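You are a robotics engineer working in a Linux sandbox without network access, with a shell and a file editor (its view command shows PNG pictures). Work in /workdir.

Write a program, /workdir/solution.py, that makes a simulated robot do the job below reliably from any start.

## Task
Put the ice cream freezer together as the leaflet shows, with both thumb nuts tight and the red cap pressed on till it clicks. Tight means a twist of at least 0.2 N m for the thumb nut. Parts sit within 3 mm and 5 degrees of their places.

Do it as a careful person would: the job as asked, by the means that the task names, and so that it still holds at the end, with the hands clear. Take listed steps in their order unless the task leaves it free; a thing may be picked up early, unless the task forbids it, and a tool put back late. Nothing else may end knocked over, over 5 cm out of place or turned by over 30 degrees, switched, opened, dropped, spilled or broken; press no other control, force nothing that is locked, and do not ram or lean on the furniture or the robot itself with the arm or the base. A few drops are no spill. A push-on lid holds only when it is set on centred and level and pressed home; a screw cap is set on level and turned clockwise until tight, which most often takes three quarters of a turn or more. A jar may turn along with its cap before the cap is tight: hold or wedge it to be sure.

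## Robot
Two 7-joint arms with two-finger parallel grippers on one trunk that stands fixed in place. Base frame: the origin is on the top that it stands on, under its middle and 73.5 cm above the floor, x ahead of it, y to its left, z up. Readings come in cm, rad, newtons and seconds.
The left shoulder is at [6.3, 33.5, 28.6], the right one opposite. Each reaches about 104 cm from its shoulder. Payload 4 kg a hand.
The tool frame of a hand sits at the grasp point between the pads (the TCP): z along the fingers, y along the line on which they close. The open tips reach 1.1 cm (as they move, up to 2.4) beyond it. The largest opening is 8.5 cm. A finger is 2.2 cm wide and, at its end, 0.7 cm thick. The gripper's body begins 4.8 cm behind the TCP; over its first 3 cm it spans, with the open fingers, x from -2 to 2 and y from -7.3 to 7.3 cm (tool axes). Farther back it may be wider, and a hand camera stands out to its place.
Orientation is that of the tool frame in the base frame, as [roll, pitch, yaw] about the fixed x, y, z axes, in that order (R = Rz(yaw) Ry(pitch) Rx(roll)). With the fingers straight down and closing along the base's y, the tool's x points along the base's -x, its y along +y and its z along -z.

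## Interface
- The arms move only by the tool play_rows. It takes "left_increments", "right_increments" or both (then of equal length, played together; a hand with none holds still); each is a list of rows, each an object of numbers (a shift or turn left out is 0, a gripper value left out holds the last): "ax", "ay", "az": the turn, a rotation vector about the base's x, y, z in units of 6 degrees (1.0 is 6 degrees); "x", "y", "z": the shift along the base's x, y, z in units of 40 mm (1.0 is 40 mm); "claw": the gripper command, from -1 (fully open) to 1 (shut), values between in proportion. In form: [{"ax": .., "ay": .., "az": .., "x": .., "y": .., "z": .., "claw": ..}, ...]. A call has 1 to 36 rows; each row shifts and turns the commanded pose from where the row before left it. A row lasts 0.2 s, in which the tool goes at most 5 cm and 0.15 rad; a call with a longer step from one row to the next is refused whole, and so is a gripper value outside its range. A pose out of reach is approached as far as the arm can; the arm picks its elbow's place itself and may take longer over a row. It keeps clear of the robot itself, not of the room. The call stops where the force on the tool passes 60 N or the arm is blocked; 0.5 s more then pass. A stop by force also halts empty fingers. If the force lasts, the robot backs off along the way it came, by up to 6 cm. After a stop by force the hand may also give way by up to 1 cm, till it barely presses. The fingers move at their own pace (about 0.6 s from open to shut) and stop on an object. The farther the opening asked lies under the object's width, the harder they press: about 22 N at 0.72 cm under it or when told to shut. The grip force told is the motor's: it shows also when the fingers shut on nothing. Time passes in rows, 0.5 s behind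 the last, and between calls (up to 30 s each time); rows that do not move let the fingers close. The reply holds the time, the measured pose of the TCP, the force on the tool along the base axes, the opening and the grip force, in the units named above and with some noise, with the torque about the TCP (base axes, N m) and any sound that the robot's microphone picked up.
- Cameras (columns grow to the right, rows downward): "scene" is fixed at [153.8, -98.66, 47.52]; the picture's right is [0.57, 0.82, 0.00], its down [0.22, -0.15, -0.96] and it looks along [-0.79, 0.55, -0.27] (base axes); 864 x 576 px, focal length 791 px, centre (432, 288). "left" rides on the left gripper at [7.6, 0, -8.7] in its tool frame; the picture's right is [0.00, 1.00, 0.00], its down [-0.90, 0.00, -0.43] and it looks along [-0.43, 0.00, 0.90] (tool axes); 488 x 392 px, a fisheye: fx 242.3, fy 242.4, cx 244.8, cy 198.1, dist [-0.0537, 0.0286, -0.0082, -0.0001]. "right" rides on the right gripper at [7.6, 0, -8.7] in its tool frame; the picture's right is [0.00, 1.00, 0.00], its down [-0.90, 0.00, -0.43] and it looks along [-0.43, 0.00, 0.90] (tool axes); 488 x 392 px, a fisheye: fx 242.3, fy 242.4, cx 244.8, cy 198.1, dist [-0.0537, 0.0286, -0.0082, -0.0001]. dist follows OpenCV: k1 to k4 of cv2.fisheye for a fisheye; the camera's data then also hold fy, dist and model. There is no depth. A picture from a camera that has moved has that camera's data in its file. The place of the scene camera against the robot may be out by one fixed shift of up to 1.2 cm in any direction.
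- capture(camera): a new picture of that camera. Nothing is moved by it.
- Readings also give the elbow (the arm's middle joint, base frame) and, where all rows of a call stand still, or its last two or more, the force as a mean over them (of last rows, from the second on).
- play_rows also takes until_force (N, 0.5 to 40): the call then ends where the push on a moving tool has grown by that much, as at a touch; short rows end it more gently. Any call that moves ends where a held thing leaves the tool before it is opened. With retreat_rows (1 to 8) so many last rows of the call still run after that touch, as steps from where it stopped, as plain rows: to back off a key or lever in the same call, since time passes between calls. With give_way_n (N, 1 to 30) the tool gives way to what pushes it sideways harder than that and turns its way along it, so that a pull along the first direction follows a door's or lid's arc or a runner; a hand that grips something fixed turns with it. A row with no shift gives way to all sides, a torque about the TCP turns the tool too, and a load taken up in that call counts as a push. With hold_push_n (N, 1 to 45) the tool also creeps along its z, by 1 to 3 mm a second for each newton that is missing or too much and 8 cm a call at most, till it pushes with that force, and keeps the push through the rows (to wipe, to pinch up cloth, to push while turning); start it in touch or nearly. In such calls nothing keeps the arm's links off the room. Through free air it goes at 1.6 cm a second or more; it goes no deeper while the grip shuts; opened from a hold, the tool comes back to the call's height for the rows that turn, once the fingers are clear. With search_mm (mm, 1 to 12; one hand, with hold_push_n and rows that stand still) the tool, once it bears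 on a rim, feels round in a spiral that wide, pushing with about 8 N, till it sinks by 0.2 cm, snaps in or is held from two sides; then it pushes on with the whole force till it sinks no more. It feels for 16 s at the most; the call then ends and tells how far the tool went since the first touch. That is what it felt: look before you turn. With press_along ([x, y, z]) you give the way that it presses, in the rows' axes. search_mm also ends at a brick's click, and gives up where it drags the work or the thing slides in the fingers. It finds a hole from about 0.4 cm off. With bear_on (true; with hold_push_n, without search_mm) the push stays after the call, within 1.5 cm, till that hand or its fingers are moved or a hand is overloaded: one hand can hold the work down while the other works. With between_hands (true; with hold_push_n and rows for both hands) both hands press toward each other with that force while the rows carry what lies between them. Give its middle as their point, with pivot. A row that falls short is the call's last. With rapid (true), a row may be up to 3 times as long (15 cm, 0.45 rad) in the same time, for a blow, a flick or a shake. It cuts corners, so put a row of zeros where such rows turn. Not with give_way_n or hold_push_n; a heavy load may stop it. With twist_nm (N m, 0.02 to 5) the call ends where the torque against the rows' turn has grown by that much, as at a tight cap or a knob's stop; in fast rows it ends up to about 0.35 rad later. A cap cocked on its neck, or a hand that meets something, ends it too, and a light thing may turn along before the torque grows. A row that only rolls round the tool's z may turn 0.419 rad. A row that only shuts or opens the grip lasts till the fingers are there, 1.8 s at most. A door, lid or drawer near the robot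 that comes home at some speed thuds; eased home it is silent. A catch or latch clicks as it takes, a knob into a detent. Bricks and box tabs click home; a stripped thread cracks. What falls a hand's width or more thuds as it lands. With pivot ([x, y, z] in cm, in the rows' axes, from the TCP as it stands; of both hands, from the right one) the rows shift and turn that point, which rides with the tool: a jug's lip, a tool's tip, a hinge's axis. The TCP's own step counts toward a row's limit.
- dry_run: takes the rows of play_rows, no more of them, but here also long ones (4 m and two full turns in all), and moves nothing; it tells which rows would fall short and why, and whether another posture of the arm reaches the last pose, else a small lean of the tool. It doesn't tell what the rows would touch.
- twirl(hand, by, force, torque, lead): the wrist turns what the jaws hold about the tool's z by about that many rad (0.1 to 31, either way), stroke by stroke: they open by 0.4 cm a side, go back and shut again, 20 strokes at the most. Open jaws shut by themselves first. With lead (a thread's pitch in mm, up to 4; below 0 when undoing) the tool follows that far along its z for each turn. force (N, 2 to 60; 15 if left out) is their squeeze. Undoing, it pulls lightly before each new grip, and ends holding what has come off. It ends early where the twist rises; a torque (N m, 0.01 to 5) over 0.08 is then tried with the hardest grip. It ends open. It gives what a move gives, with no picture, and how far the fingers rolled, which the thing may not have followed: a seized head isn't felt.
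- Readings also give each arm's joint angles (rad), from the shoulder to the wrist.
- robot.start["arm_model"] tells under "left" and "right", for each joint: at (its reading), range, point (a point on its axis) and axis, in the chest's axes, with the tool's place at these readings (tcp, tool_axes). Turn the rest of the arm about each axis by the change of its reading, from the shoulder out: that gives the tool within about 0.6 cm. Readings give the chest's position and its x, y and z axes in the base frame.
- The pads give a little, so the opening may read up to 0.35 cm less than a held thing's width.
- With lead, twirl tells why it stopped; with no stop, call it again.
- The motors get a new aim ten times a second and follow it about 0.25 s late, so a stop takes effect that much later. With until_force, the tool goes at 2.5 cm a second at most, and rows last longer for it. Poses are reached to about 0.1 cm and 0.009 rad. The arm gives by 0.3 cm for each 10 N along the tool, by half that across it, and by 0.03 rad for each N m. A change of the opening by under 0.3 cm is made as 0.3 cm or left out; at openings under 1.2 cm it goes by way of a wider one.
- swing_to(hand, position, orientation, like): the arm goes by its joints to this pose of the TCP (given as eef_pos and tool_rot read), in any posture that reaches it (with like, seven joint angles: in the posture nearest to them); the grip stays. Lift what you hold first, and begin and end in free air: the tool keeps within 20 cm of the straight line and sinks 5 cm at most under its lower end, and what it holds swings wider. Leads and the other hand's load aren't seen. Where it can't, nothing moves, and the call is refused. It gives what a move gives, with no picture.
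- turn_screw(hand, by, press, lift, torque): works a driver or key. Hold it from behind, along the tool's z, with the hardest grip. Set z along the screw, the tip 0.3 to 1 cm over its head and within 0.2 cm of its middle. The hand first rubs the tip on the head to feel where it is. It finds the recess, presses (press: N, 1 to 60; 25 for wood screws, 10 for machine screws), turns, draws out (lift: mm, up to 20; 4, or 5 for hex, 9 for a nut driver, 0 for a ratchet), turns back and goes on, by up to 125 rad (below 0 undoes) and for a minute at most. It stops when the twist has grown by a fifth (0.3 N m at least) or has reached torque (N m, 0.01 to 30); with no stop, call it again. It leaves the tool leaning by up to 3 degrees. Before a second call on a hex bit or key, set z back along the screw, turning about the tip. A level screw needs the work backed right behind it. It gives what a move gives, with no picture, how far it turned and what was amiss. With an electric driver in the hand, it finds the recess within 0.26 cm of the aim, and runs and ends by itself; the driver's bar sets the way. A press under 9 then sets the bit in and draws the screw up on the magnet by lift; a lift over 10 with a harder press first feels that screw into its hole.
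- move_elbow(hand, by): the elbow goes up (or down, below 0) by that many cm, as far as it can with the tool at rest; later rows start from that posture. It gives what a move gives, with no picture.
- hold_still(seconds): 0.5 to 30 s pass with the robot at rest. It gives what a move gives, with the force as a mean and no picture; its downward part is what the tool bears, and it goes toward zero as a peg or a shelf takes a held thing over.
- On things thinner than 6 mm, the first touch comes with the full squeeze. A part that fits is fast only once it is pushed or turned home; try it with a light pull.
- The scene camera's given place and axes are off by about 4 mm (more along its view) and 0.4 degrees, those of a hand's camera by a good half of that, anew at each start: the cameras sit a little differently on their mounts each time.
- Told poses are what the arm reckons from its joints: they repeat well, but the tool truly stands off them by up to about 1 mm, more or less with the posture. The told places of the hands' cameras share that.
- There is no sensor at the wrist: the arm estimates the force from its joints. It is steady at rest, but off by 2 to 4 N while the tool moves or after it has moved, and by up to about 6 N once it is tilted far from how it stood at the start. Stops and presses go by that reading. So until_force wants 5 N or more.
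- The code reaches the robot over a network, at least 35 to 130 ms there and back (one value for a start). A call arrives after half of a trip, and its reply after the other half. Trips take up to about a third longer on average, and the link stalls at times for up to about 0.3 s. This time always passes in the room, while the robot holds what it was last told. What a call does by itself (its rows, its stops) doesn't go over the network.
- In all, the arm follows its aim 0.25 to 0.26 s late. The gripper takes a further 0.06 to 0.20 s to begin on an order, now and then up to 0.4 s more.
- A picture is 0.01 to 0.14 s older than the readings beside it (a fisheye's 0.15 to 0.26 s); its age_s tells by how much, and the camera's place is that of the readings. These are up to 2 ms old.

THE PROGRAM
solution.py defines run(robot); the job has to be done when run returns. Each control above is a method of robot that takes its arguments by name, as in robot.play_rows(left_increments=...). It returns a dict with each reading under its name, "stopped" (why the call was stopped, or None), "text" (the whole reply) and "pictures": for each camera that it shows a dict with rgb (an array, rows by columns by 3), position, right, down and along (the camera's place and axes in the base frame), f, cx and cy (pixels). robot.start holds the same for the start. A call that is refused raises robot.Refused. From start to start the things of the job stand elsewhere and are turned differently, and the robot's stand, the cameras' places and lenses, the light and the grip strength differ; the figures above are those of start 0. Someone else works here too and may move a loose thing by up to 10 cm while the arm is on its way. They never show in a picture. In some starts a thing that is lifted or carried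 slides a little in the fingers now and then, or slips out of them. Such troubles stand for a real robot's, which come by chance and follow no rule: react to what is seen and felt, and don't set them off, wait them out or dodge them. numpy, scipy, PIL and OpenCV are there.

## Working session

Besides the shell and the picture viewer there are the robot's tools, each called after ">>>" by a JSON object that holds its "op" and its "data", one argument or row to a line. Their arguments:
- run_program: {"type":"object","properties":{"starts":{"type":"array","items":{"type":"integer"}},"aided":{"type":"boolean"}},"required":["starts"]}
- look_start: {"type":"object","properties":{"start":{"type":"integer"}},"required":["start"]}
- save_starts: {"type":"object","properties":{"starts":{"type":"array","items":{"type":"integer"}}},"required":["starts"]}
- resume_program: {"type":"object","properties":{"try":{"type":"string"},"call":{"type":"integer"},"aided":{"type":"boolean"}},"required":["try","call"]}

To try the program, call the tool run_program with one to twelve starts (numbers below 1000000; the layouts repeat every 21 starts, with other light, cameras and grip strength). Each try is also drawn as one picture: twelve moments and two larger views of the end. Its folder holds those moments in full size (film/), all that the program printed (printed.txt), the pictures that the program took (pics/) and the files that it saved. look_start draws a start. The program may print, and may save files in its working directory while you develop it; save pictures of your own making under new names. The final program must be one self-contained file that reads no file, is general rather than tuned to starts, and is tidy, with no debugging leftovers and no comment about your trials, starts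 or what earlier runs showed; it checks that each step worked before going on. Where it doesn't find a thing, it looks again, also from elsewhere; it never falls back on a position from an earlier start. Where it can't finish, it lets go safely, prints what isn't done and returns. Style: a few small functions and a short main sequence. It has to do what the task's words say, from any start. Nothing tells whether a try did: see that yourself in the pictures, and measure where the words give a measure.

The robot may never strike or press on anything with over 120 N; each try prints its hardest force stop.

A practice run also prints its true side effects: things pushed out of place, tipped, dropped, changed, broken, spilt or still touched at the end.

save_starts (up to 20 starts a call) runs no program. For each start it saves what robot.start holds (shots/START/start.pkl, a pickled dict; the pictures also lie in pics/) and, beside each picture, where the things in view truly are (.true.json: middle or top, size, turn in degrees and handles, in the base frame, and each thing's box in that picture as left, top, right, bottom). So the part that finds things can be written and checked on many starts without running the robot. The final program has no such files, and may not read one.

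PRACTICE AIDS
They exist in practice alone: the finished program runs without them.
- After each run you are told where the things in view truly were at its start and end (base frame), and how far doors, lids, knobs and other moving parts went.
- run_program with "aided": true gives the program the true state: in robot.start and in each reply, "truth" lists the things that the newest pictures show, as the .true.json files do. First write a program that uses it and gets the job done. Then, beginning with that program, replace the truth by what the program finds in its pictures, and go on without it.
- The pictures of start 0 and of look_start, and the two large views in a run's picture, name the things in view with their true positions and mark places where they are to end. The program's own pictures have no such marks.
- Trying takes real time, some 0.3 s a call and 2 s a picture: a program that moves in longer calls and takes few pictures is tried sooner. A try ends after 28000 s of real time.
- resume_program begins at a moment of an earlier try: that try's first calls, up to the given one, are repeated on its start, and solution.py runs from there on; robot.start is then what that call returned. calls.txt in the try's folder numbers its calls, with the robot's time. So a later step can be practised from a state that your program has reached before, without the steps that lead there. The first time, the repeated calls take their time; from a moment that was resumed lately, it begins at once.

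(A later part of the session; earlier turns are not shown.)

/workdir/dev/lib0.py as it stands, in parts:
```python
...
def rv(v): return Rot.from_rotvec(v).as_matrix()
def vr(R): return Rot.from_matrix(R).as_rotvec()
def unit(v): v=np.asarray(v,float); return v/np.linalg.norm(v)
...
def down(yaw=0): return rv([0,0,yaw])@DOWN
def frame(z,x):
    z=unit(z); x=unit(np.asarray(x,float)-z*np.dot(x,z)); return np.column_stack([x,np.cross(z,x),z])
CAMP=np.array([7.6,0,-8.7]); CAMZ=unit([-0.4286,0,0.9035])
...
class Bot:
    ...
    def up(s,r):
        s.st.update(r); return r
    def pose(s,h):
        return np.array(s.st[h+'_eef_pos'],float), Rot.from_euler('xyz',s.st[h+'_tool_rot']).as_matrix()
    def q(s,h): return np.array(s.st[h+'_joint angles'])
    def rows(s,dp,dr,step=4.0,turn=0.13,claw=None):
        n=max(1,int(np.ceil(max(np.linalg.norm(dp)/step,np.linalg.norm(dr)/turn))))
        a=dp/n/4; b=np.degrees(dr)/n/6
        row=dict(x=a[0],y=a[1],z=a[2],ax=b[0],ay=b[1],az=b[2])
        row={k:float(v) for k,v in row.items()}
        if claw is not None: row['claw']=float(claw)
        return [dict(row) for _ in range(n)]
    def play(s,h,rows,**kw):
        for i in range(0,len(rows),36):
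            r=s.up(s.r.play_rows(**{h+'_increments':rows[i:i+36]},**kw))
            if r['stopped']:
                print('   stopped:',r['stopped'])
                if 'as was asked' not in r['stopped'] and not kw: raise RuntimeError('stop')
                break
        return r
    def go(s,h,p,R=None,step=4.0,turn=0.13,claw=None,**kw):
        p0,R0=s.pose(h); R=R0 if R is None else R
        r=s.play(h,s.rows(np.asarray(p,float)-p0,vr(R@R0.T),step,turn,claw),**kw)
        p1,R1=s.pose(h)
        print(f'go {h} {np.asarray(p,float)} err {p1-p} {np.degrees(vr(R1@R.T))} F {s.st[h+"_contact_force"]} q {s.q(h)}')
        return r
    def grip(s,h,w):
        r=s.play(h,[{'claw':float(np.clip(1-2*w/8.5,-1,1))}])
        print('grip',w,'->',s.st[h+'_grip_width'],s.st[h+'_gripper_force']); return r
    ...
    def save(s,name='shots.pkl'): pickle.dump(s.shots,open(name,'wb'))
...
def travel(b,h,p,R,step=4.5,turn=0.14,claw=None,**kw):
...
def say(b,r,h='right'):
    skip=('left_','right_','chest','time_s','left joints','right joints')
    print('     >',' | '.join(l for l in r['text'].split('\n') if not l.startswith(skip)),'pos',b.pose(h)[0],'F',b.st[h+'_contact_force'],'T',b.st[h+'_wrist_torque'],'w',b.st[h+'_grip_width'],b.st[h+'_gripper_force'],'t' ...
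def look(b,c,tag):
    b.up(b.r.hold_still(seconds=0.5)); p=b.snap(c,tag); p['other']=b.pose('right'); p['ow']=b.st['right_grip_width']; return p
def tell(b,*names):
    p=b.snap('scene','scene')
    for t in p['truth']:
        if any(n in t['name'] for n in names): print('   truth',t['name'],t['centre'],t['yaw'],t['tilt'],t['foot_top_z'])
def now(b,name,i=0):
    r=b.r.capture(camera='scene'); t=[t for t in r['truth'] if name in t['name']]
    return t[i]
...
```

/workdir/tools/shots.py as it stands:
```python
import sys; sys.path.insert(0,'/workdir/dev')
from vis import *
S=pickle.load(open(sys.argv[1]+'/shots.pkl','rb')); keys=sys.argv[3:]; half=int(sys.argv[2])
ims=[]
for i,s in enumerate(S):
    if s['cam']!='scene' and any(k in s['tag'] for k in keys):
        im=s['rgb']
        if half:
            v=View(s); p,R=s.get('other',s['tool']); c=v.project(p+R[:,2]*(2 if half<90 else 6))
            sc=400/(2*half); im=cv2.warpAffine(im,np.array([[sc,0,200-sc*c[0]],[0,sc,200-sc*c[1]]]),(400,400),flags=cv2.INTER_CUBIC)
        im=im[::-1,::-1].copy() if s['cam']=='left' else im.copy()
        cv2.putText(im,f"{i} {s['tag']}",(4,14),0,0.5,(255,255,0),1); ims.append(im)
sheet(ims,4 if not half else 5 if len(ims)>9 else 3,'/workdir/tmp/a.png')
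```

>>> {"op": "resume_program", "data": {
  "try": "018_start30",
  "call": 245,
  "aided": true
}}

```text
start 30: the program ran to its end; ended at 589 s after 25 calls; force stops 0; side effects: none; picture: runs/022_start30/film.png
truly, at the start (base frame, cm): pine freezer tub middle [51.2, -17.1, 10.0], turned 0.0 degrees; cream can middle [32.2, -20.7, 7.3], turned 0.0 degrees; dasher middle [29.6, -9.6, 10.3], turned -29.0 degrees; can lid middle [30.9, -32.6, 2.4], turned 75.0 degrees; top bridge middle [76.8, -19.6, 2.3], turned 170.0 degrees; freezer crank middle [77.9, -31.7, 4.1], turned -134.0 degrees; thumb nut middle [48.4, -36.9, 2.0], turned 162.0 degrees; thumb nut middle [63.3, -34.7, 2.0], turned 159.0 degrees; crank cap middle [40.1, -28.6, 2.1], turned -119.0 degrees; leaflet middle [75.1, 11.9, 13.3], turned 1.0 degrees
truly, at the end (base frame, cm): pine freezer tub middle [50.2, -17.4, 10.0], turned -15.0 degrees; cream can middle [50.2, -17.5, 8.7], turned -14.0 degrees; dasher middle [50.2, -17.5, 12.1], turned -15.0 degrees; can lid middle [50.2, -17.4, 15.2], turned 61.0 degrees; top bridge middle [50.3, -17.4, 17.5], turned 165.0 degrees; freezer crank middle [77.9, -31.7, 4.1], turned -134.0 degrees; thumb nut middle [48.4, -36.9, 2.0], turned 162.0 degrees; thumb nut middle [59.8, -19.9, 18.1], turned 123.0 degrees; crank cap middle [40.1, -28.6, 2.1], turned -119.0 degrees; blue pastry board middle [51.2, -21.1, 0.6], turned 0.0 degrees; leaflet middle [75.1, 11.9, 13.3], turned 1.0 degrees; green cutting board middle [51.0, -11.5, -14.5], turned 0.0 degrees
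[ 0.58  0.72  0.59  1.23 -0.39  1.27 -2.55]
6 0.06 ['time_s: 517.9', 'fingers rolled: 1.833', 'strokes: 3', 'stopped: the twist at the wrist rose to the torque asked for'] [51.0, -17.4, 10.0] -1.0 162.0 [ 0.31  0.68  0.07  1.22 -0.03  1.22 -0.58]
1 0.2 ['time_s: 530.0', 'fingers rolled: 0.175', 'strokes: 2', 'stopped: the twist at the wrist rose to the torque asked for'] [51.0, -17.4, 10.0] -1.0 146.0 [ 0.35  0.68  0.13  1.22 -0.08  1.22 -0.83]
1 0.25 ['time_s: 541.8', 'fingers rolled: 0.035', 'strokes: 2', 'stopped: the twist at the wrist rose to the torque asked for'] [51.0, -17.4, 10.0] -2.0 142.0 [ 0.36  0.68  0.15  1.22 -0.09  1.23 -0.9 ]
1 0.3 ['time_s: 553.6', 'fingers rolled: 0.017', 'strokes: 2', 'stopped: the twist at the wrist rose to the torque asked for'] [51.0, -17.2, 10.0] -3.0 139.0 [ 0.37  0.69  0.17  1.22 -0.1   1.24 -0.96]
1 0.35 ['time_s: 568.8', 'fingers rolled: 0.995', 'strokes: 2'] [51.0, -17.0, 10.0] -9.0 139.0 [ 0.49  0.71  0.42  1.21 -0.27  1.26 -1.87]
1 0.4 ['time_s: 584.4', 'fingers rolled: 0.349', 'strokes: 1', 'stopped: the grip shut on nothing'] [50.2, -17.4, 10.0] -15.0 138.0 [ 0.54  0.72  0.52  1.22 -0.34  1.27 -2.24]
1 0.5 ['time_s: 586.6', 'fingers rolled: 0.0', 'strokes: 0', 'stopped: the jaws are shut, and hold nothing'] [50.2, -17.4, 10.0] -15.0 138.0 [ 0.54  0.72  0.52  1.22 -0.34  1.27 -2.24]
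0.5 0.7 ['time_s: 588.9', 'fingers rolled: 0.0', 'strokes: 0', 'stopped: the jaws are shut, and hold nothing'] [50.2, -17.4, 10.0] -15.0 138.0 [ 0.54  0.72  0.52  1.22 -0.34  1.27 -2.24]
```

```bash
cd /workdir; cat > solution.py <<'EOF'
import sys; sys.path.insert(0,'/workdir/dev')
from lib0 import *
import lib0, builtins
def run(robot):
    b=Bot(robot); h='right'
    b.up(robot.hold_still(seconds=0.5))
    lib0.print=lambda *a: builtins.print(*a,file=open('log.txt','a'))
    Rl=frame([0.45,-0.85,-0.35],[0,0,-1]); pl=np.array([40,8,36.])
    cam=pl+Rl@CAMP; lk=Rl@CAMZ; hz=unit(lk*[1,1,0]); side=np.cross([0,0,1],hz)
    Z=np.array([0,0,1.]); XY=np.array([1,1,0.])
    C=lambda n,i=0: np.array(now(b,n,i)['centre'])
    def pick(name,p,R,w,safe=30):
        p0=b.pose(h)[0]; b.go(h,[p0[0],p0[1],max(p0[2],safe)])
        b.grip(h,w); travel(b,h,[min(p[0],66),p[1],safe],R); travel(b,h,[p[0],p[1],safe if p[0]<66 else 12],R); b.go(h,p+3*Z,R); look(b,h,name+' pre'); b.go(h,p,R,step=1,until_force=8); b.go(h,p,R)
        say(b,b.grip(h,0)); look(b,h,name+' grip'); b.go(h,p+3*Z,R,step=1); b.go(h,[p[0],p[1],safe if p[0]<66 else 12],R); look(b,h,name+' held'); say(b,b.st)
    def show(name,dist,up,tilt=35):
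        c=cam+lk*dist+up*Z
        p0,R0=b.pose(h)
        travel(b,h,[min(p0[0],66),p0[1],32],R0)
        for R in (frame(-Z,hz),frame(-Z*np.cos(np.radians(tilt))-hz*np.sin(np.radians(tilt)),hz+0.2*side),frame(-Z,side)):
            travel(b,h,c,R); look(b,'left',name+' side')
        travel(b,h,c,R0)
    def peck(name,q,R,depth):
        r=b.play(h,b.rows((q[2]-b.pose(h)[0][2])*Z,np.zeros(3),0.5))
        r=b.play(h,b.rows(q-b.pose(h)[0],vr(R@b.pose(h)[1].T)))
        r=b.play(h,b.rows(-depth*Z,np.zeros(3),0.15),until_force=5)
        p1,R1=b.pose(h); t=now(b,'dasher'); br=now(b,name)
        print('PECK',q,p1,t['centre'],t['yaw'],br['centre'],br['yaw'],br['tilt'],br['foot_top_z'],[l for l in r['text'].split('\n') if 'heard' in l])
    try:
        yaw=np.radians(-134); hub=np.array([79.95,-29.58,1.2])
        G=down(0)@rv([0,np.radians(-10),0]); g=np.array([0,0,1.0])-1.9*G[:,2]
        Rc=rv([0,0,yaw]); print((Rc@G)[:,2],(Rc@G)[:,0])
        pick('crank',hub+Rc@g,Rc@G,4); print(now(b,'freezer crank'))
        show('crank',19,4,50)
        d=now(b,'dasher'); top=np.array(d['centre'])*XY
        Rc=rv([0,0,np.radians(d['yaw']+180)])
        travel(b,h,top+25*Z+Rc@g,Rc@G)
        c=now(b,'freezer crank'); hubn=np.array(c['centre'])-Rc@[2.95,0,2.85]; off=(b.pose(h)[0]-hubn); print(c,off,Rc@g)
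        b.go(h,top+22*Z+off,Rc@G); look(b,h,'crank above')
        for da in (30,20,15,10,5,0,-5,-10,-15):
            Ra=rv([0,0,np.radians(da+d['yaw']-now(b,'dasher')['yaw'])*0+np.radians(da)])
            peck('freezer crank',top+21.5*Z+Ra@off,Ra@Rc@G,3.3)
    except Exception as e: print(repr(e))
    b.save()
EOF
tail -1 runs/018_start30/calls.txt
```

```text
256 538.7 s capture
```

>>> {"op": "resume_program", "data": {
  "try": "018_start30",
  "call": 256,
  "aided": true
}}

```text
start 30: the program ran to its end; ended at 655 s after 88 calls; force stops 0; side effects: none; picture: runs/023_start30/film.png
truly, at the start (base frame, cm): pine freezer tub middle [51.2, -17.1, 10.0], turned 0.0 degrees; cream can middle [32.2, -20.7, 7.3], turned 0.0 degrees; dasher middle [29.6, -9.6, 10.3], turned -29.0 degrees; can lid middle [30.9, -32.6, 2.4], turned 75.0 degrees; top bridge middle [76.8, -19.6, 2.3], turned 170.0 degrees; freezer crank middle [77.9, -31.7, 4.1], turned -134.0 degrees; thumb nut middle [48.4, -36.9, 2.0], turned 162.0 degrees; thumb nut middle [63.3, -34.7, 2.0], turned 159.0 degrees; crank cap middle [40.1, -28.6, 2.1], turned -119.0 degrees; leaflet middle [75.1, 11.9, 13.3], turned 1.0 degrees
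truly, at the end (base frame, cm): pine freezer tub middle [50.8, -17.2, 10.0], turned -5.0 degrees; cream can middle [50.8, -17.3, 8.7], turned -4.0 degrees; dasher middle [50.8, -17.2, 12.1], turned -5.0 degrees; can lid middle [50.8, -17.2, 15.2], turned 71.0 degrees; top bridge middle [50.9, -17.2, 17.5], turned 175.0 degrees; freezer crank middle [77.9, -31.7, 4.1], turned -134.0 degrees; thumb nut middle [48.4, -36.9, 2.0], turned 162.0 degrees; thumb nut middle [60.7, -18.0, 18.1], turned 134.0 degrees; crank cap middle [40.0, -28.6, 2.1], turned -119.0 degrees
[-0.12 -0.12 -0.98] [ 0.68  0.71 -0.17]
{'name': 'freezer crank', 'centre': [77.9, -31.7, 4.1], 'size': [8.4, 2.5, 5.7], 'yaw': -134.0, 'tilt': 0, 'foot_top_z': [1.2, 6.9]}
/workdir/dev/lib0.py:87: RuntimeWarning: divide by zero encountered in scalar divide
  q=np.clip(q+d*min(1,0.4/np.abs(d).max()),lo,hi)
{'name': 'freezer crank', 'centre': [77.9, -31.7, 4.1], 'size': [8.4, 2.5, 5.7], 'yaw': -134.0, 'tilt': 0, 'foot_top_z': [1.2, 6.9]} [-29.69  14.62  26.68] [ 0.33 -0.03  2.87]
PECK [ 17.78 -19.39  48.18] [ 17.75 -19.3   44.84] [50.8, -17.2, 12.1] -5.0 [77.9, -31.7, 4.1] -134.0 0 [1.2, 6.9] []
PECK [ 17.9  -13.62  48.18] [ 17.95 -13.56  44.93] [50.8, -17.2, 12.1] -5.0 [77.9, -31.7, 4.1] -134.0 0 [1.2, 6.9] []
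PECK [ 18.34 -10.76  48.18] [ 18.37 -10.74  44.87] [50.8, -17.2, 12.1] -5.0 [77.9, -31.7, 4.1] -134.0 0 [1.2, 6.9] []
PECK [19.02 -7.96 48.18] [19.04 -7.94 44.84] [50.8, -17.2, 12.1] -5.0 [77.9, -31.7, 4.1] -134.0 0 [1.2, 6.9] []
PECK [19.95 -5.23 48.18] [19.91 -5.19 44.93] [50.8, -17.2, 12.1] -5.0 [77.9, -31.7, 4.1] -134.0 0 [1.2, 6.9] []
PECK [21.11 -2.58 48.18] [21.15 -2.6  44.97] [50.8, -17.2, 12.1] -5.0 [77.9, -31.7, 4.1] -134.0 0 [1.2, 6.9] []
PECK [22.5  -0.05 48.18] [22.5  -0.07 44.86] [50.8, -17.2, 12.1] -5.0 [77.9, -31.7, 4.1] -134.0 0 [1.2, 6.9] []
PECK [24.1   2.35 48.18] [24.12  2.4  44.85] [50.8, -17.2, 12.1] -5.0 [77.9, -31.7, 4.1] -134.0 0 [1.2, 6.9] []
PECK [25.91  4.6  48.18] [25.85  4.64 44.94] [50.8, -17.2, 12.1] -5.0 [77.9, -31.7, 4.1] -134.0 0 [1.2, 6.9] []
```

```bash
cd /workdir; sed -i 's/np.radians(-10),0\]); g/np.radians(10),0]); g/' solution.py
```

```text
(no output)
```

>>> {"op": "resume_program", "data": {
  "try": "018_start30",
  "call": 256,
  "aided": true
}}

```text
start 30: the program ran to its end; ended at 634 s after 89 calls; force stops 0; side effects: churn crank is still touched; picture: runs/024_start30/film.png
truly, at the start (base frame, cm): pine freezer tub middle [51.2, -17.1, 10.0], turned 0.0 degrees; cream can middle [32.2, -20.7, 7.3], turned 0.0 degrees; dasher middle [29.6, -9.6, 10.3], turned -29.0 degrees; can lid middle [30.9, -32.6, 2.4], turned 75.0 degrees; top bridge middle [76.8, -19.6, 2.3], turned 170.0 degrees; freezer crank middle [77.9, -31.7, 4.1], turned -134.0 degrees; thumb nut middle [48.4, -36.9, 2.0], turned 162.0 degrees; thumb nut middle [63.3, -34.7, 2.0], turned 159.0 degrees; crank cap middle [40.1, -28.6, 2.1], turned -119.0 degrees; leaflet middle [75.1, 11.9, 13.3], turned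 1.0 degrees
truly, at the end (base frame, cm): pine freezer tub middle [50.8, -17.2, 10.0], turned -5.0 degrees; cream can middle [50.8, -17.3, 8.7], turned -4.0 degrees; dasher middle [51.0, -17.2, 12.1], turned -5.0 degrees; can lid middle [50.9, -17.2, 15.2], turned 70.0 degrees; top bridge middle [50.9, -17.2, 17.5], turned 175.0 degrees; freezer crank middle [48.1, -16.1, 22.9], turned 159.0 degrees; thumb nut middle [48.4, -36.9, 2.0], turned 162.0 degrees; thumb nut middle [60.7, -18.0, 18.1], turned 134.0 degrees; crank cap middle [40.1, -28.6, 2.1], turned -119.0 degrees; blue pastry board middle [51.2, -21.1, 0.6], turned 0.0 degrees; green cutting board middle [51.0, -11.5, -14.5], turned 0.0 degrees; leaflet middle [75.1, 11.9, 13.3], turned 1.0 degrees
[ 0.12  0.12 -0.98] [0.68 0.71 0.17]
{'name': 'freezer crank', 'centre': [77.9, -31.7, 11.9], 'size': [8.4, 2.5, 5.7], 'yaw': -135.0, 'tilt': 0, 'foot_top_z': [9.1, 14.8]}
/workdir/dev/lib0.py:87: RuntimeWarning: divide by zero encountered in scalar divide
  q=np.clip(q+d*min(1,0.4/np.abs(d).max()),lo,hi)
{'name': 'freezer crank', 'centre': [47.9, -17.0, 27.8], 'size': [8.4, 2.5, 5.7], 'yaw': 174.0, 'tilt': 0, 'foot_top_z': [24.9, 30.7]} [-0.37  0.07  2.83] [-0.33  0.03  2.87]
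PECK [ 50.45 -17.33  24.33] [ 50.49 -17.27  24.06] [50.8, -17.2, 12.1] -5.0 [48.1, -18.3, 24.0] -156.0 0 [21.2, 26.9] []
PECK [ 50.43 -17.26  24.33] [ 50.44 -17.23  23.07] [50.8, -17.2, 12.1] -5.0 [47.9, -17.9, 23.1] -166.0 0 [20.2, 25.9] []
PECK [ 50.43 -17.23  24.33] [ 50.43 -17.2   23.08] [50.8, -17.2, 12.1] -5.0 [47.9, -17.6, 23.0] -171.0 1 [20.1, 25.9] []
PECK [ 50.43 -17.2   24.33] [ 50.4  -17.22  23.01] [50.8, -17.2, 12.1] -5.0 [47.8, -17.4, 23.0] -176.0 0 [20.2, 25.9] []
PECK [ 50.43 -17.17  24.33] [ 50.44 -17.18  21.43] [50.9, -17.2, 12.1] -5.0 [47.9, -17.1, 21.4] 179.0 0 [18.6, 24.3] []
PECK [ 50.43 -17.13  24.33] [ 50.43 -17.09  21.41] [50.9, -17.2, 12.1] -5.0 [47.9, -16.8, 21.4] 174.0 0 [18.5, 24.3] []
PECK [ 50.44 -17.1   24.33] [ 50.46 -17.1   22.92] [51.0, -17.2, 12.1] -5.0 [47.9, -16.6, 22.9] 169.0 0 [20.0, 25.7] []
PECK [ 50.45 -17.07  24.33] [ 50.43 -17.05  21.43] [51.0, -17.2, 12.1] -5.0 [48.0, -16.3, 21.4] 164.0 0 [18.5, 24.3] []
PECK [ 50.46 -17.04  24.33] [ 50.46 -16.99  22.95] [51.0, -17.2, 12.1] -5.0 [48.1, -16.1, 22.9] 159.0 0 [20.1, 25.8] []
```

```bash
cd /workdir; python tools/shots.py runs/024_start30 80 crank
```

```text
(no output)
```

View /workdir/tmp/a.png

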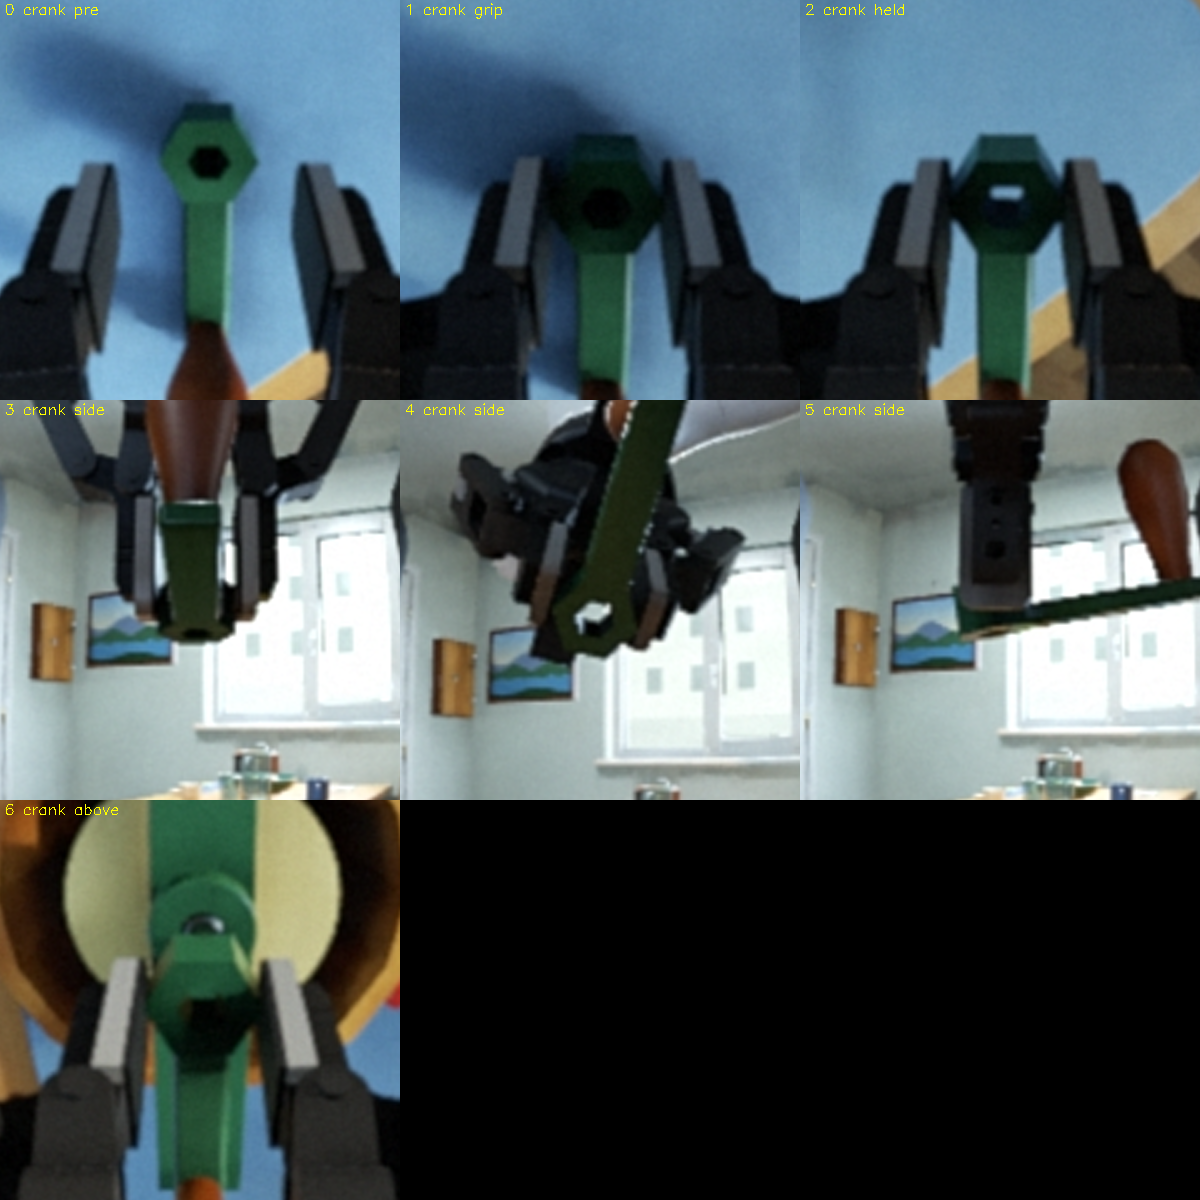

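```bash
cd /workdir; tail -22 runs/024_start30/calls.txt | head -12; python - <<'EOF'
s=open('/workdir/solution.py').read()
i=s.index("    try:")
s=s[:i]+'''    try:
        print(b.pose(h)[0],now(b,'freezer crank'))
        b.grip(h,4); p,R=b.pose(h); b.go(h,p+8*Z); look(b,h,'crank left'); print(now(b,'freezer crank'))
        R=down(np.pi)
        pick('cap',np.array([40.1,-28.6,4.2]),R,3.5); print(now(b,'cap'),b.pose(h)[0],b.st[h+'_grip_width'])
        show('cap',17,4,55)
        top=C('dasher')*XY
        travel(b,h,top+28*Z,R); off=b.pose(h)[0]-C('cap')+0.9*Z; print(off)
        b.go(h,top+22.3*Z+off,R); look(b,h,'cap above')
        for dx,dy in [(0.3,0),(0.2,0),(0.1,0),(0,0)]:
            peck('cap',top+21.7*Z+off+[dx,dy,0],R,1.6)
        for f in (8,12,16,20,25,30,35):
            r=b.play(h,b.rows(-1.2*Z,np.zeros(3),0.1),until_force=f); c=now(b,'cap')
            print(f,b.pose(h)[0],b.st[h+'_contact_force'],c['centre'],c['tilt'],c['foot_top_z'],[l for l in r['text'].split('\\n') if not l.startswith(('left','right','chest'))])
            if 'click' in r['text']: break
    except Exception as e: print(repr(e))
    b.save()
'''
open('/workdir/solution.py','w').write(s)
EOF
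```

```text
324 610.7 s play_rows
325 615.5 s play_rows
326 615.5 s capture
327 615.6 s capture
328 615.7 s capture
329 617.5 s play_rows
330 618.3 s play_rows
331 621.3 s play_rows
332 621.3 s capture
333 621.4 s capture
334 621.5 s capture
335 622.7 s play_rows
```

>>> {"op": "resume_program", "data": {
  "try": "024_start30",
  "call": 325,
  "aided": true
}}

```text
start 30: the program ran to its end; ended at 692 s after 75 calls; force stops 1, the hardest at 62 N; side effects: churn crank is still touched; churn button is still touched; picture: runs/025_start30/film.png
truly, at the start (base frame, cm): pine freezer tub middle [51.2, -17.1, 10.0], turned 0.0 degrees; cream can middle [32.2, -20.7, 7.3], turned 0.0 degrees; dasher middle [29.6, -9.6, 10.3], turned -29.0 degrees; can lid middle [30.9, -32.6, 2.4], turned 75.0 degrees; top bridge middle [76.8, -19.6, 2.3], turned 170.0 degrees; freezer crank middle [77.9, -31.7, 4.1], turned -134.0 degrees; thumb nut middle [48.4, -36.9, 2.0], turned 162.0 degrees; thumb nut middle [63.3, -34.7, 2.0], turned 159.0 degrees; crank cap middle [40.1, -28.6, 2.1], turned -119.0 degrees; leaflet middle [75.1, 11.9, 13.3], turned 1.0 degrees
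truly, at the end (base frame, cm): pine freezer tub middle [50.8, -17.2, 10.0], turned -5.0 degrees; cream can middle [50.9, -17.2, 8.7], turned -4.0 degrees; can lid middle [50.9, -17.2, 15.2], turned 70.0 degrees; top bridge middle [50.9, -17.2, 17.5], turned 175.0 degrees; freezer crank middle [47.8, -16.9, 21.4], turned 175.0 degrees; thumb nut middle [48.4, -36.9, 2.0], turned 162.0 degrees; thumb nut middle [60.7, -18.0, 18.1], turned 134.0 degrees; crank cap middle [51.0, -17.1, 21.2], turned -121.0 degrees; blue pastry board middle [51.2, -21.1, 0.6], turned 0.0 degrees; green cutting board middle [51.0, -11.5, -14.5], turned 0.0 degrees; leaflet middle [75.1, 11.9, 13.3], turned 1.0 degrees
[ 50.45 -17.09  21.43] {'name': 'freezer crank', 'centre': [47.9, -16.8, 21.4], 'size': [8.4, 2.5, 5.7], 'yaw': 174.0, 'tilt': 0, 'foot_top_z': [18.5, 24.3]}
{'name': 'freezer crank', 'centre': [47.6, -16.8, 21.3], 'size': [8.4, 2.5, 5.7], 'yaw': 175.0, 'tilt': 4, 'foot_top_z': [18.1, 24.4]}
{'name': 'crank cap', 'centre': [39.9, -28.6, 27.9], 'size': [2.0, 2.0, 1.8], 'yaw': -119.0, 'tilt': 1, 'foot_top_z': [27.0, 28.8]} [ 40.08 -28.63  29.99] 2.0
[0.11 0.05 3.01]
PECK [ 51.31 -17.15  24.71] [ 51.35 -17.16  24.14] [51.0, -17.2, 12.1] -5.0 [51.2, -17.2, 22.1] -119.0 0 [21.2, 23.0] []
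PECK [ 51.21 -17.15  24.71] [ 51.18 -17.16  24.03] [51.0, -17.2, 12.1] -5.0 [51.0, -17.2, 22.0] -119.0 1 [21.0, 22.9] []
PECK [ 51.11 -17.15  24.71] [ 51.11 -17.12  23.32] [51.0, -17.2, 12.1] -5.0 [51.0, -17.2, 21.3] -119.0 0 [20.4, 22.2] []
PECK [ 51.01 -17.15  24.71] [ 51.06 -17.15  23.33] [51.0, -17.2, 12.1] -5.0 [50.9, -17.2, 21.3] -120.0 0 [20.4, 22.2] []
8 [ 51.06 -17.12  23.33] [-1.0, 0.5, -0.6] [50.9, -17.1, 21.3] 0 [20.4, 22.2] ['time_s: 674.9', "stopped in row 6 (right hand): the force on the tool changed by as much as was asked; the commanded pose now lies on the row's line, as far along as the tool got"]
12 [ 51.07 -17.15  23.14] [-1.9, -0.4, -0.6] [50.9, -17.2, 21.2] 0 [20.3, 22.1] ['time_s: 677.7', 'heard: snap', "stopped in row 11 (right hand): the force on the tool changed by as much as was asked; the commanded pose now lies on the row's line, as far along as the tool got"]
16 [ 51.13 -17.17  22.8 ] [-0.9, -1.1, 13.0] [51.0, -17.1, 21.1] 0 [20.2, 22.1] ['time_s: 680.7']
20 [ 51.17 -17.14  22.52] [-5.9, -1.8, 29.1] [51.0, -17.1, 21.1] 0 [20.2, 22.0] ['time_s: 683.8']
25 [ 51.17 -17.13  22.51] [-11.7, -3.3, 49.8] [51.0, -17.1, 21.1] 0 [20.2, 22.0] ['time_s: 686.9']
30 [ 51.16 -17.13  22.55] [-1.9, -0.1, 3.0] [51.0, -17.1, 21.2] 0 [20.3, 22.1] ['time_s: 688.7', 'stops so far: 1, the hardest at 62 N', 'stopped in row 6 (right hand): the force on the tool passed its limit at 62 N (the readings are from after the stop); the commanded pose is now the measured one']
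35 [ 51.16 -17.13  22.51] [-7.6, -1.6, 23.8] [51.0, -17.1, 21.2] 0 [20.3, 22.1] ['time_s: 691.7', 'stops so far: 1, the hardest at 62 N']
```

```bash
cd /workdir; cat runs/025_start30/printed.txt | cut -c1-300; python tools/shots.py runs/025_start30 50 cap crank
```

```text
[ 50.45 -17.09  21.43] {'name': 'freezer crank', 'centre': [47.9, -16.8, 21.4], 'size': [8.4, 2.5, 5.7], 'yaw': 174.0, 'tilt': 0, 'foot_top_z': [18.5, 24.3]}
{'name': 'freezer crank', 'centre': [47.6, -16.8, 21.3], 'size': [8.4, 2.5, 5.7], 'yaw': 175.0, 'tilt': 4, 'foot_top_z': [18.1, 24.4]}
{'name': 'crank cap', 'centre': [39.9, -28.6, 27.9], 'size': [2.0, 2.0, 1.8], 'yaw': -119.0, 'tilt': 1, 'foot_top_z': [27.0, 28.8]} [ 40.08 -28.63  29.99] 2.0
[0.11 0.05 3.01]
PECK [ 51.31 -17.15  24.71] [ 51.35 -17.16  24.14] [51.0, -17.2, 12.1] -5.0 [51.2, -17.2, 22.1] -119.0 0 [21.2, 23.0] []
PECK [ 51.21 -17.15  24.71] [ 51.18 -17.16  24.03] [51.0, -17.2, 12.1] -5.0 [51.0, -17.2, 22.0] -119.0 1 [21.0, 22.9] []
PECK [ 51.11 -17.15  24.71] [ 51.11 -17.12  23.32] [51.0, -17.2, 12.1] -5.0 [51.0, -17.2, 21.3] -119.0 0 [20.4, 22.2] []
PECK [ 51.01 -17.15  24.71] [ 51.06 -17.15  23.33] [51.0, -17.2, 12.1] -5.0 [50.9, -17.2, 21.3] -120.0 0 [20.4, 22.2] []
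8 [ 51.06 -17.12  23.33] [-1.0, 0.5, -0.6] [50.9, -17.1, 21.3] 0 [20.4, 22.2] ['time_s: 674.9', "stopped in row 6 (right hand): the force on the tool changed by as much as was asked; the commanded pose now lies on the row's line, as far along as the tool got"]
12 [ 51.07 -17.15  23.14] [-1.9, -0.4, -0.6] [50.9, -17.2, 21.2] 0 [20.3, 22.1] ['time_s: 677.7', 'heard: snap', "stopped in row 11 (right hand): the force on the tool changed by as much as was asked; the commanded pose now lies on the row's line, as far along as the tool got"]
16 [ 51.13 -17.17  22.8 ] [-0.9, -1.1, 13.0] [51.0, -17.1, 21.1] 0 [20.2, 22.1] ['time_s: 680.7']
20 [ 51.17 -17.14  22.52] [-5.9, -1.8, 29.1] [51.0, -17.1, 21.1] 0 [20.2, 22.0] ['time_s: 683.8']
25 [ 51.17 -17.13  22.51] [-11.7, -3.3, 49.8] [51.0, -17.1, 21.1] 0 [20.2, 22.0] ['time_s: 686.9']
30 [ 51.16 -17.13  22.55] [-1.9, -0.1, 3.0] [51.0, -17.1, 21.2] 0 [20.3, 22.1] ['time_s: 688.7', 'stops so far: 1, the hardest at 62 N', 'stopped in row 6 (right hand): the force on the tool passed its limit at 62 N (the readings are from after the stop); the commanded pose is now the measured one']
35 [ 51.16 -17.13  22.51] [-7.6, -1.6, 23.8] [51.0, -17.1, 21.2] 0 [20.3, 22.1] ['time_s: 691.7', 'stops so far: 1, the hardest at 62 N']
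```

View /workdir/tmp/a.png

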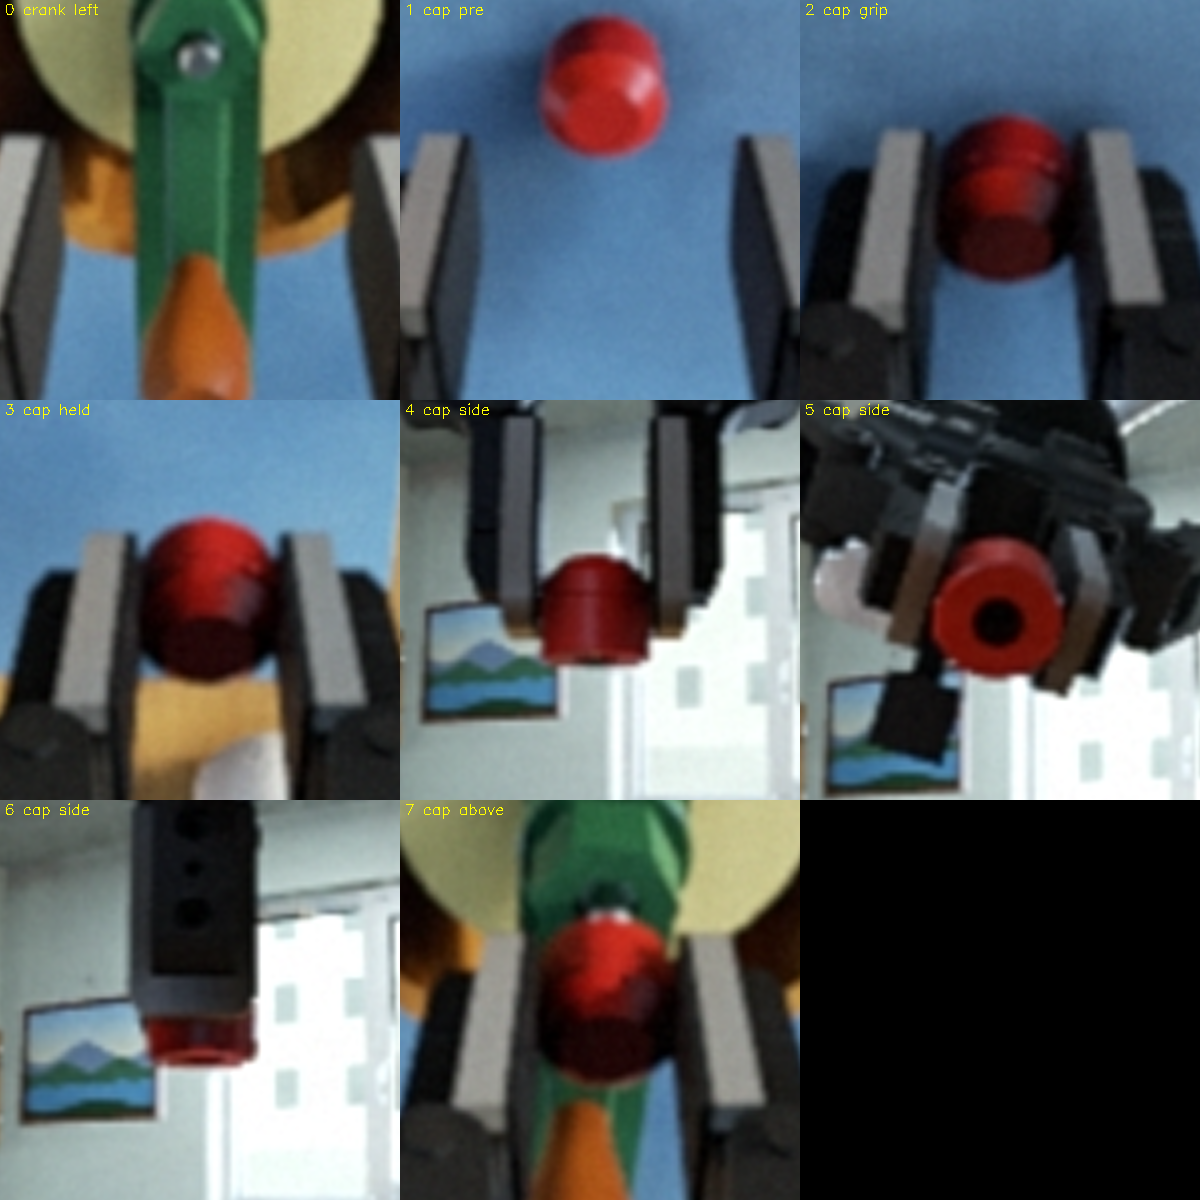

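```bash
cd /workdir; python - <<'EOF'
import pickle, numpy as np, cv2
np.set_printoptions(precision=2,suppress=True,linewidth=150)
for s in (0,5):
    d=pickle.load(open(f'shots/{s}/start.pkl','rb')); m=d['arm_model']['right']
    print(d['chest position'],d['chest axes'])
    for k in m: print(k,np.array(m[k]).tolist())
ims=[]
for s in range(21):
    d=pickle.load(open(f'shots/{s}/start.pkl','rb'))
    ims.append(cv2.resize(d['pictures']['left']['rgb'],(305,245),interpolation=cv2.INTER_AREA))
ims+= [ims[0]*0]*3
cv2.imwrite('tmp/a.png',np.vstack([np.hstack(ims[i:i+6]) for i in range(0,24,6)])[...,::-1])
EOF
grep -B1 swing runs/010_start30/calls.txt
```

```text
[-0.01, -0.0, 28.58] [[1.0, 0.0, 0.0], [0.0, 1.0, 0.0], [0.0, 0.0, 1.0]]
at [-0.21939, 0.28763, 0.49934, 1.41738, -0.13666, 1.47079, -2.42601]
range [[-3.05433, 3.05433], [-2.19911, 2.19911], [-3.05433, 3.05433], [0.03491, 2.53073], [-3.05433, 3.05433], [-2.04204, 2.04204], [-3.05433, 3.05433]]
point [[6.0, -33.0, -12.83], [5.88, -33.52, 0.0], [11.57, -35.45, 20.18], [17.8, -36.26, 40.26], [33.87, -49.38, 38.1], [41.84, -56.27, 37.05], [41.85, -56.27, 20.3]]
axis [[0.0, 0.0, 1.0], [0.2177, 0.976, 0.0], [-0.2769, 0.0617, -0.9589], [0.6392, 0.7569, -0.1358], [-0.7513, 0.6523, 0.0996], [0.6556, 0.7551, -0.0002], [0.0, 0.0003, 1.0]]
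slides [False, False, False, False, False, False, False]
tcp [41.85, -56.27, 6.1]
tool_axes [[-1.0, -0.0007, 0.0], [-0.0007, 1.0, -0.0003], [0.0, -0.0003, -1.0]]
[-0.0, -0.0, 28.59] [[1.0, 0.0, 0.0], [0.0, 1.0, 0.0], [0.0, 0.0, 1.0]]
at [1.91183, -0.57212, 1.12207, 1.79559, 0.50981, 1.61129, 2.30436]
range [[-3.05433, 3.05433], [-2.19911, 2.19911], [-3.05433, 3.05433], [0.03491, 2.53073], [-3.05433, 3.05433], [-2.04204, 2.04204], [-3.05433, 3.05433]]
point [[6.0, -33.0, -12.83], [6.51, -32.82, 0.0], [10.92, -43.34, 17.69], [14.3, -53.71, 35.69], [27.81, -37.87, 36.87], [34.88, -29.99, 37.31], [34.88, -29.96, 20.56]]
axis [[0.0, 0.0, 1.0], [-0.9424, -0.3345, 0.0], [-0.1811, 0.5102, -0.8408], [-0.6623, 0.5688, 0.4877], [-0.6684, -0.7427, -0.0415], [-0.7433, 0.6689, 0.0002], [-0.0006, -0.0009, 1.0]]
slides [False, False, False, False, False, False, False]
tcp [34.88, -29.95, 6.36]
tool_axes [[-1.0, -0.0008, -0.0006], [-0.0008, 1.0, 0.0009], [0.0006, 0.0009, -1.0]]
2 3.7 s play_rows
3 9.8 s swing_to
```

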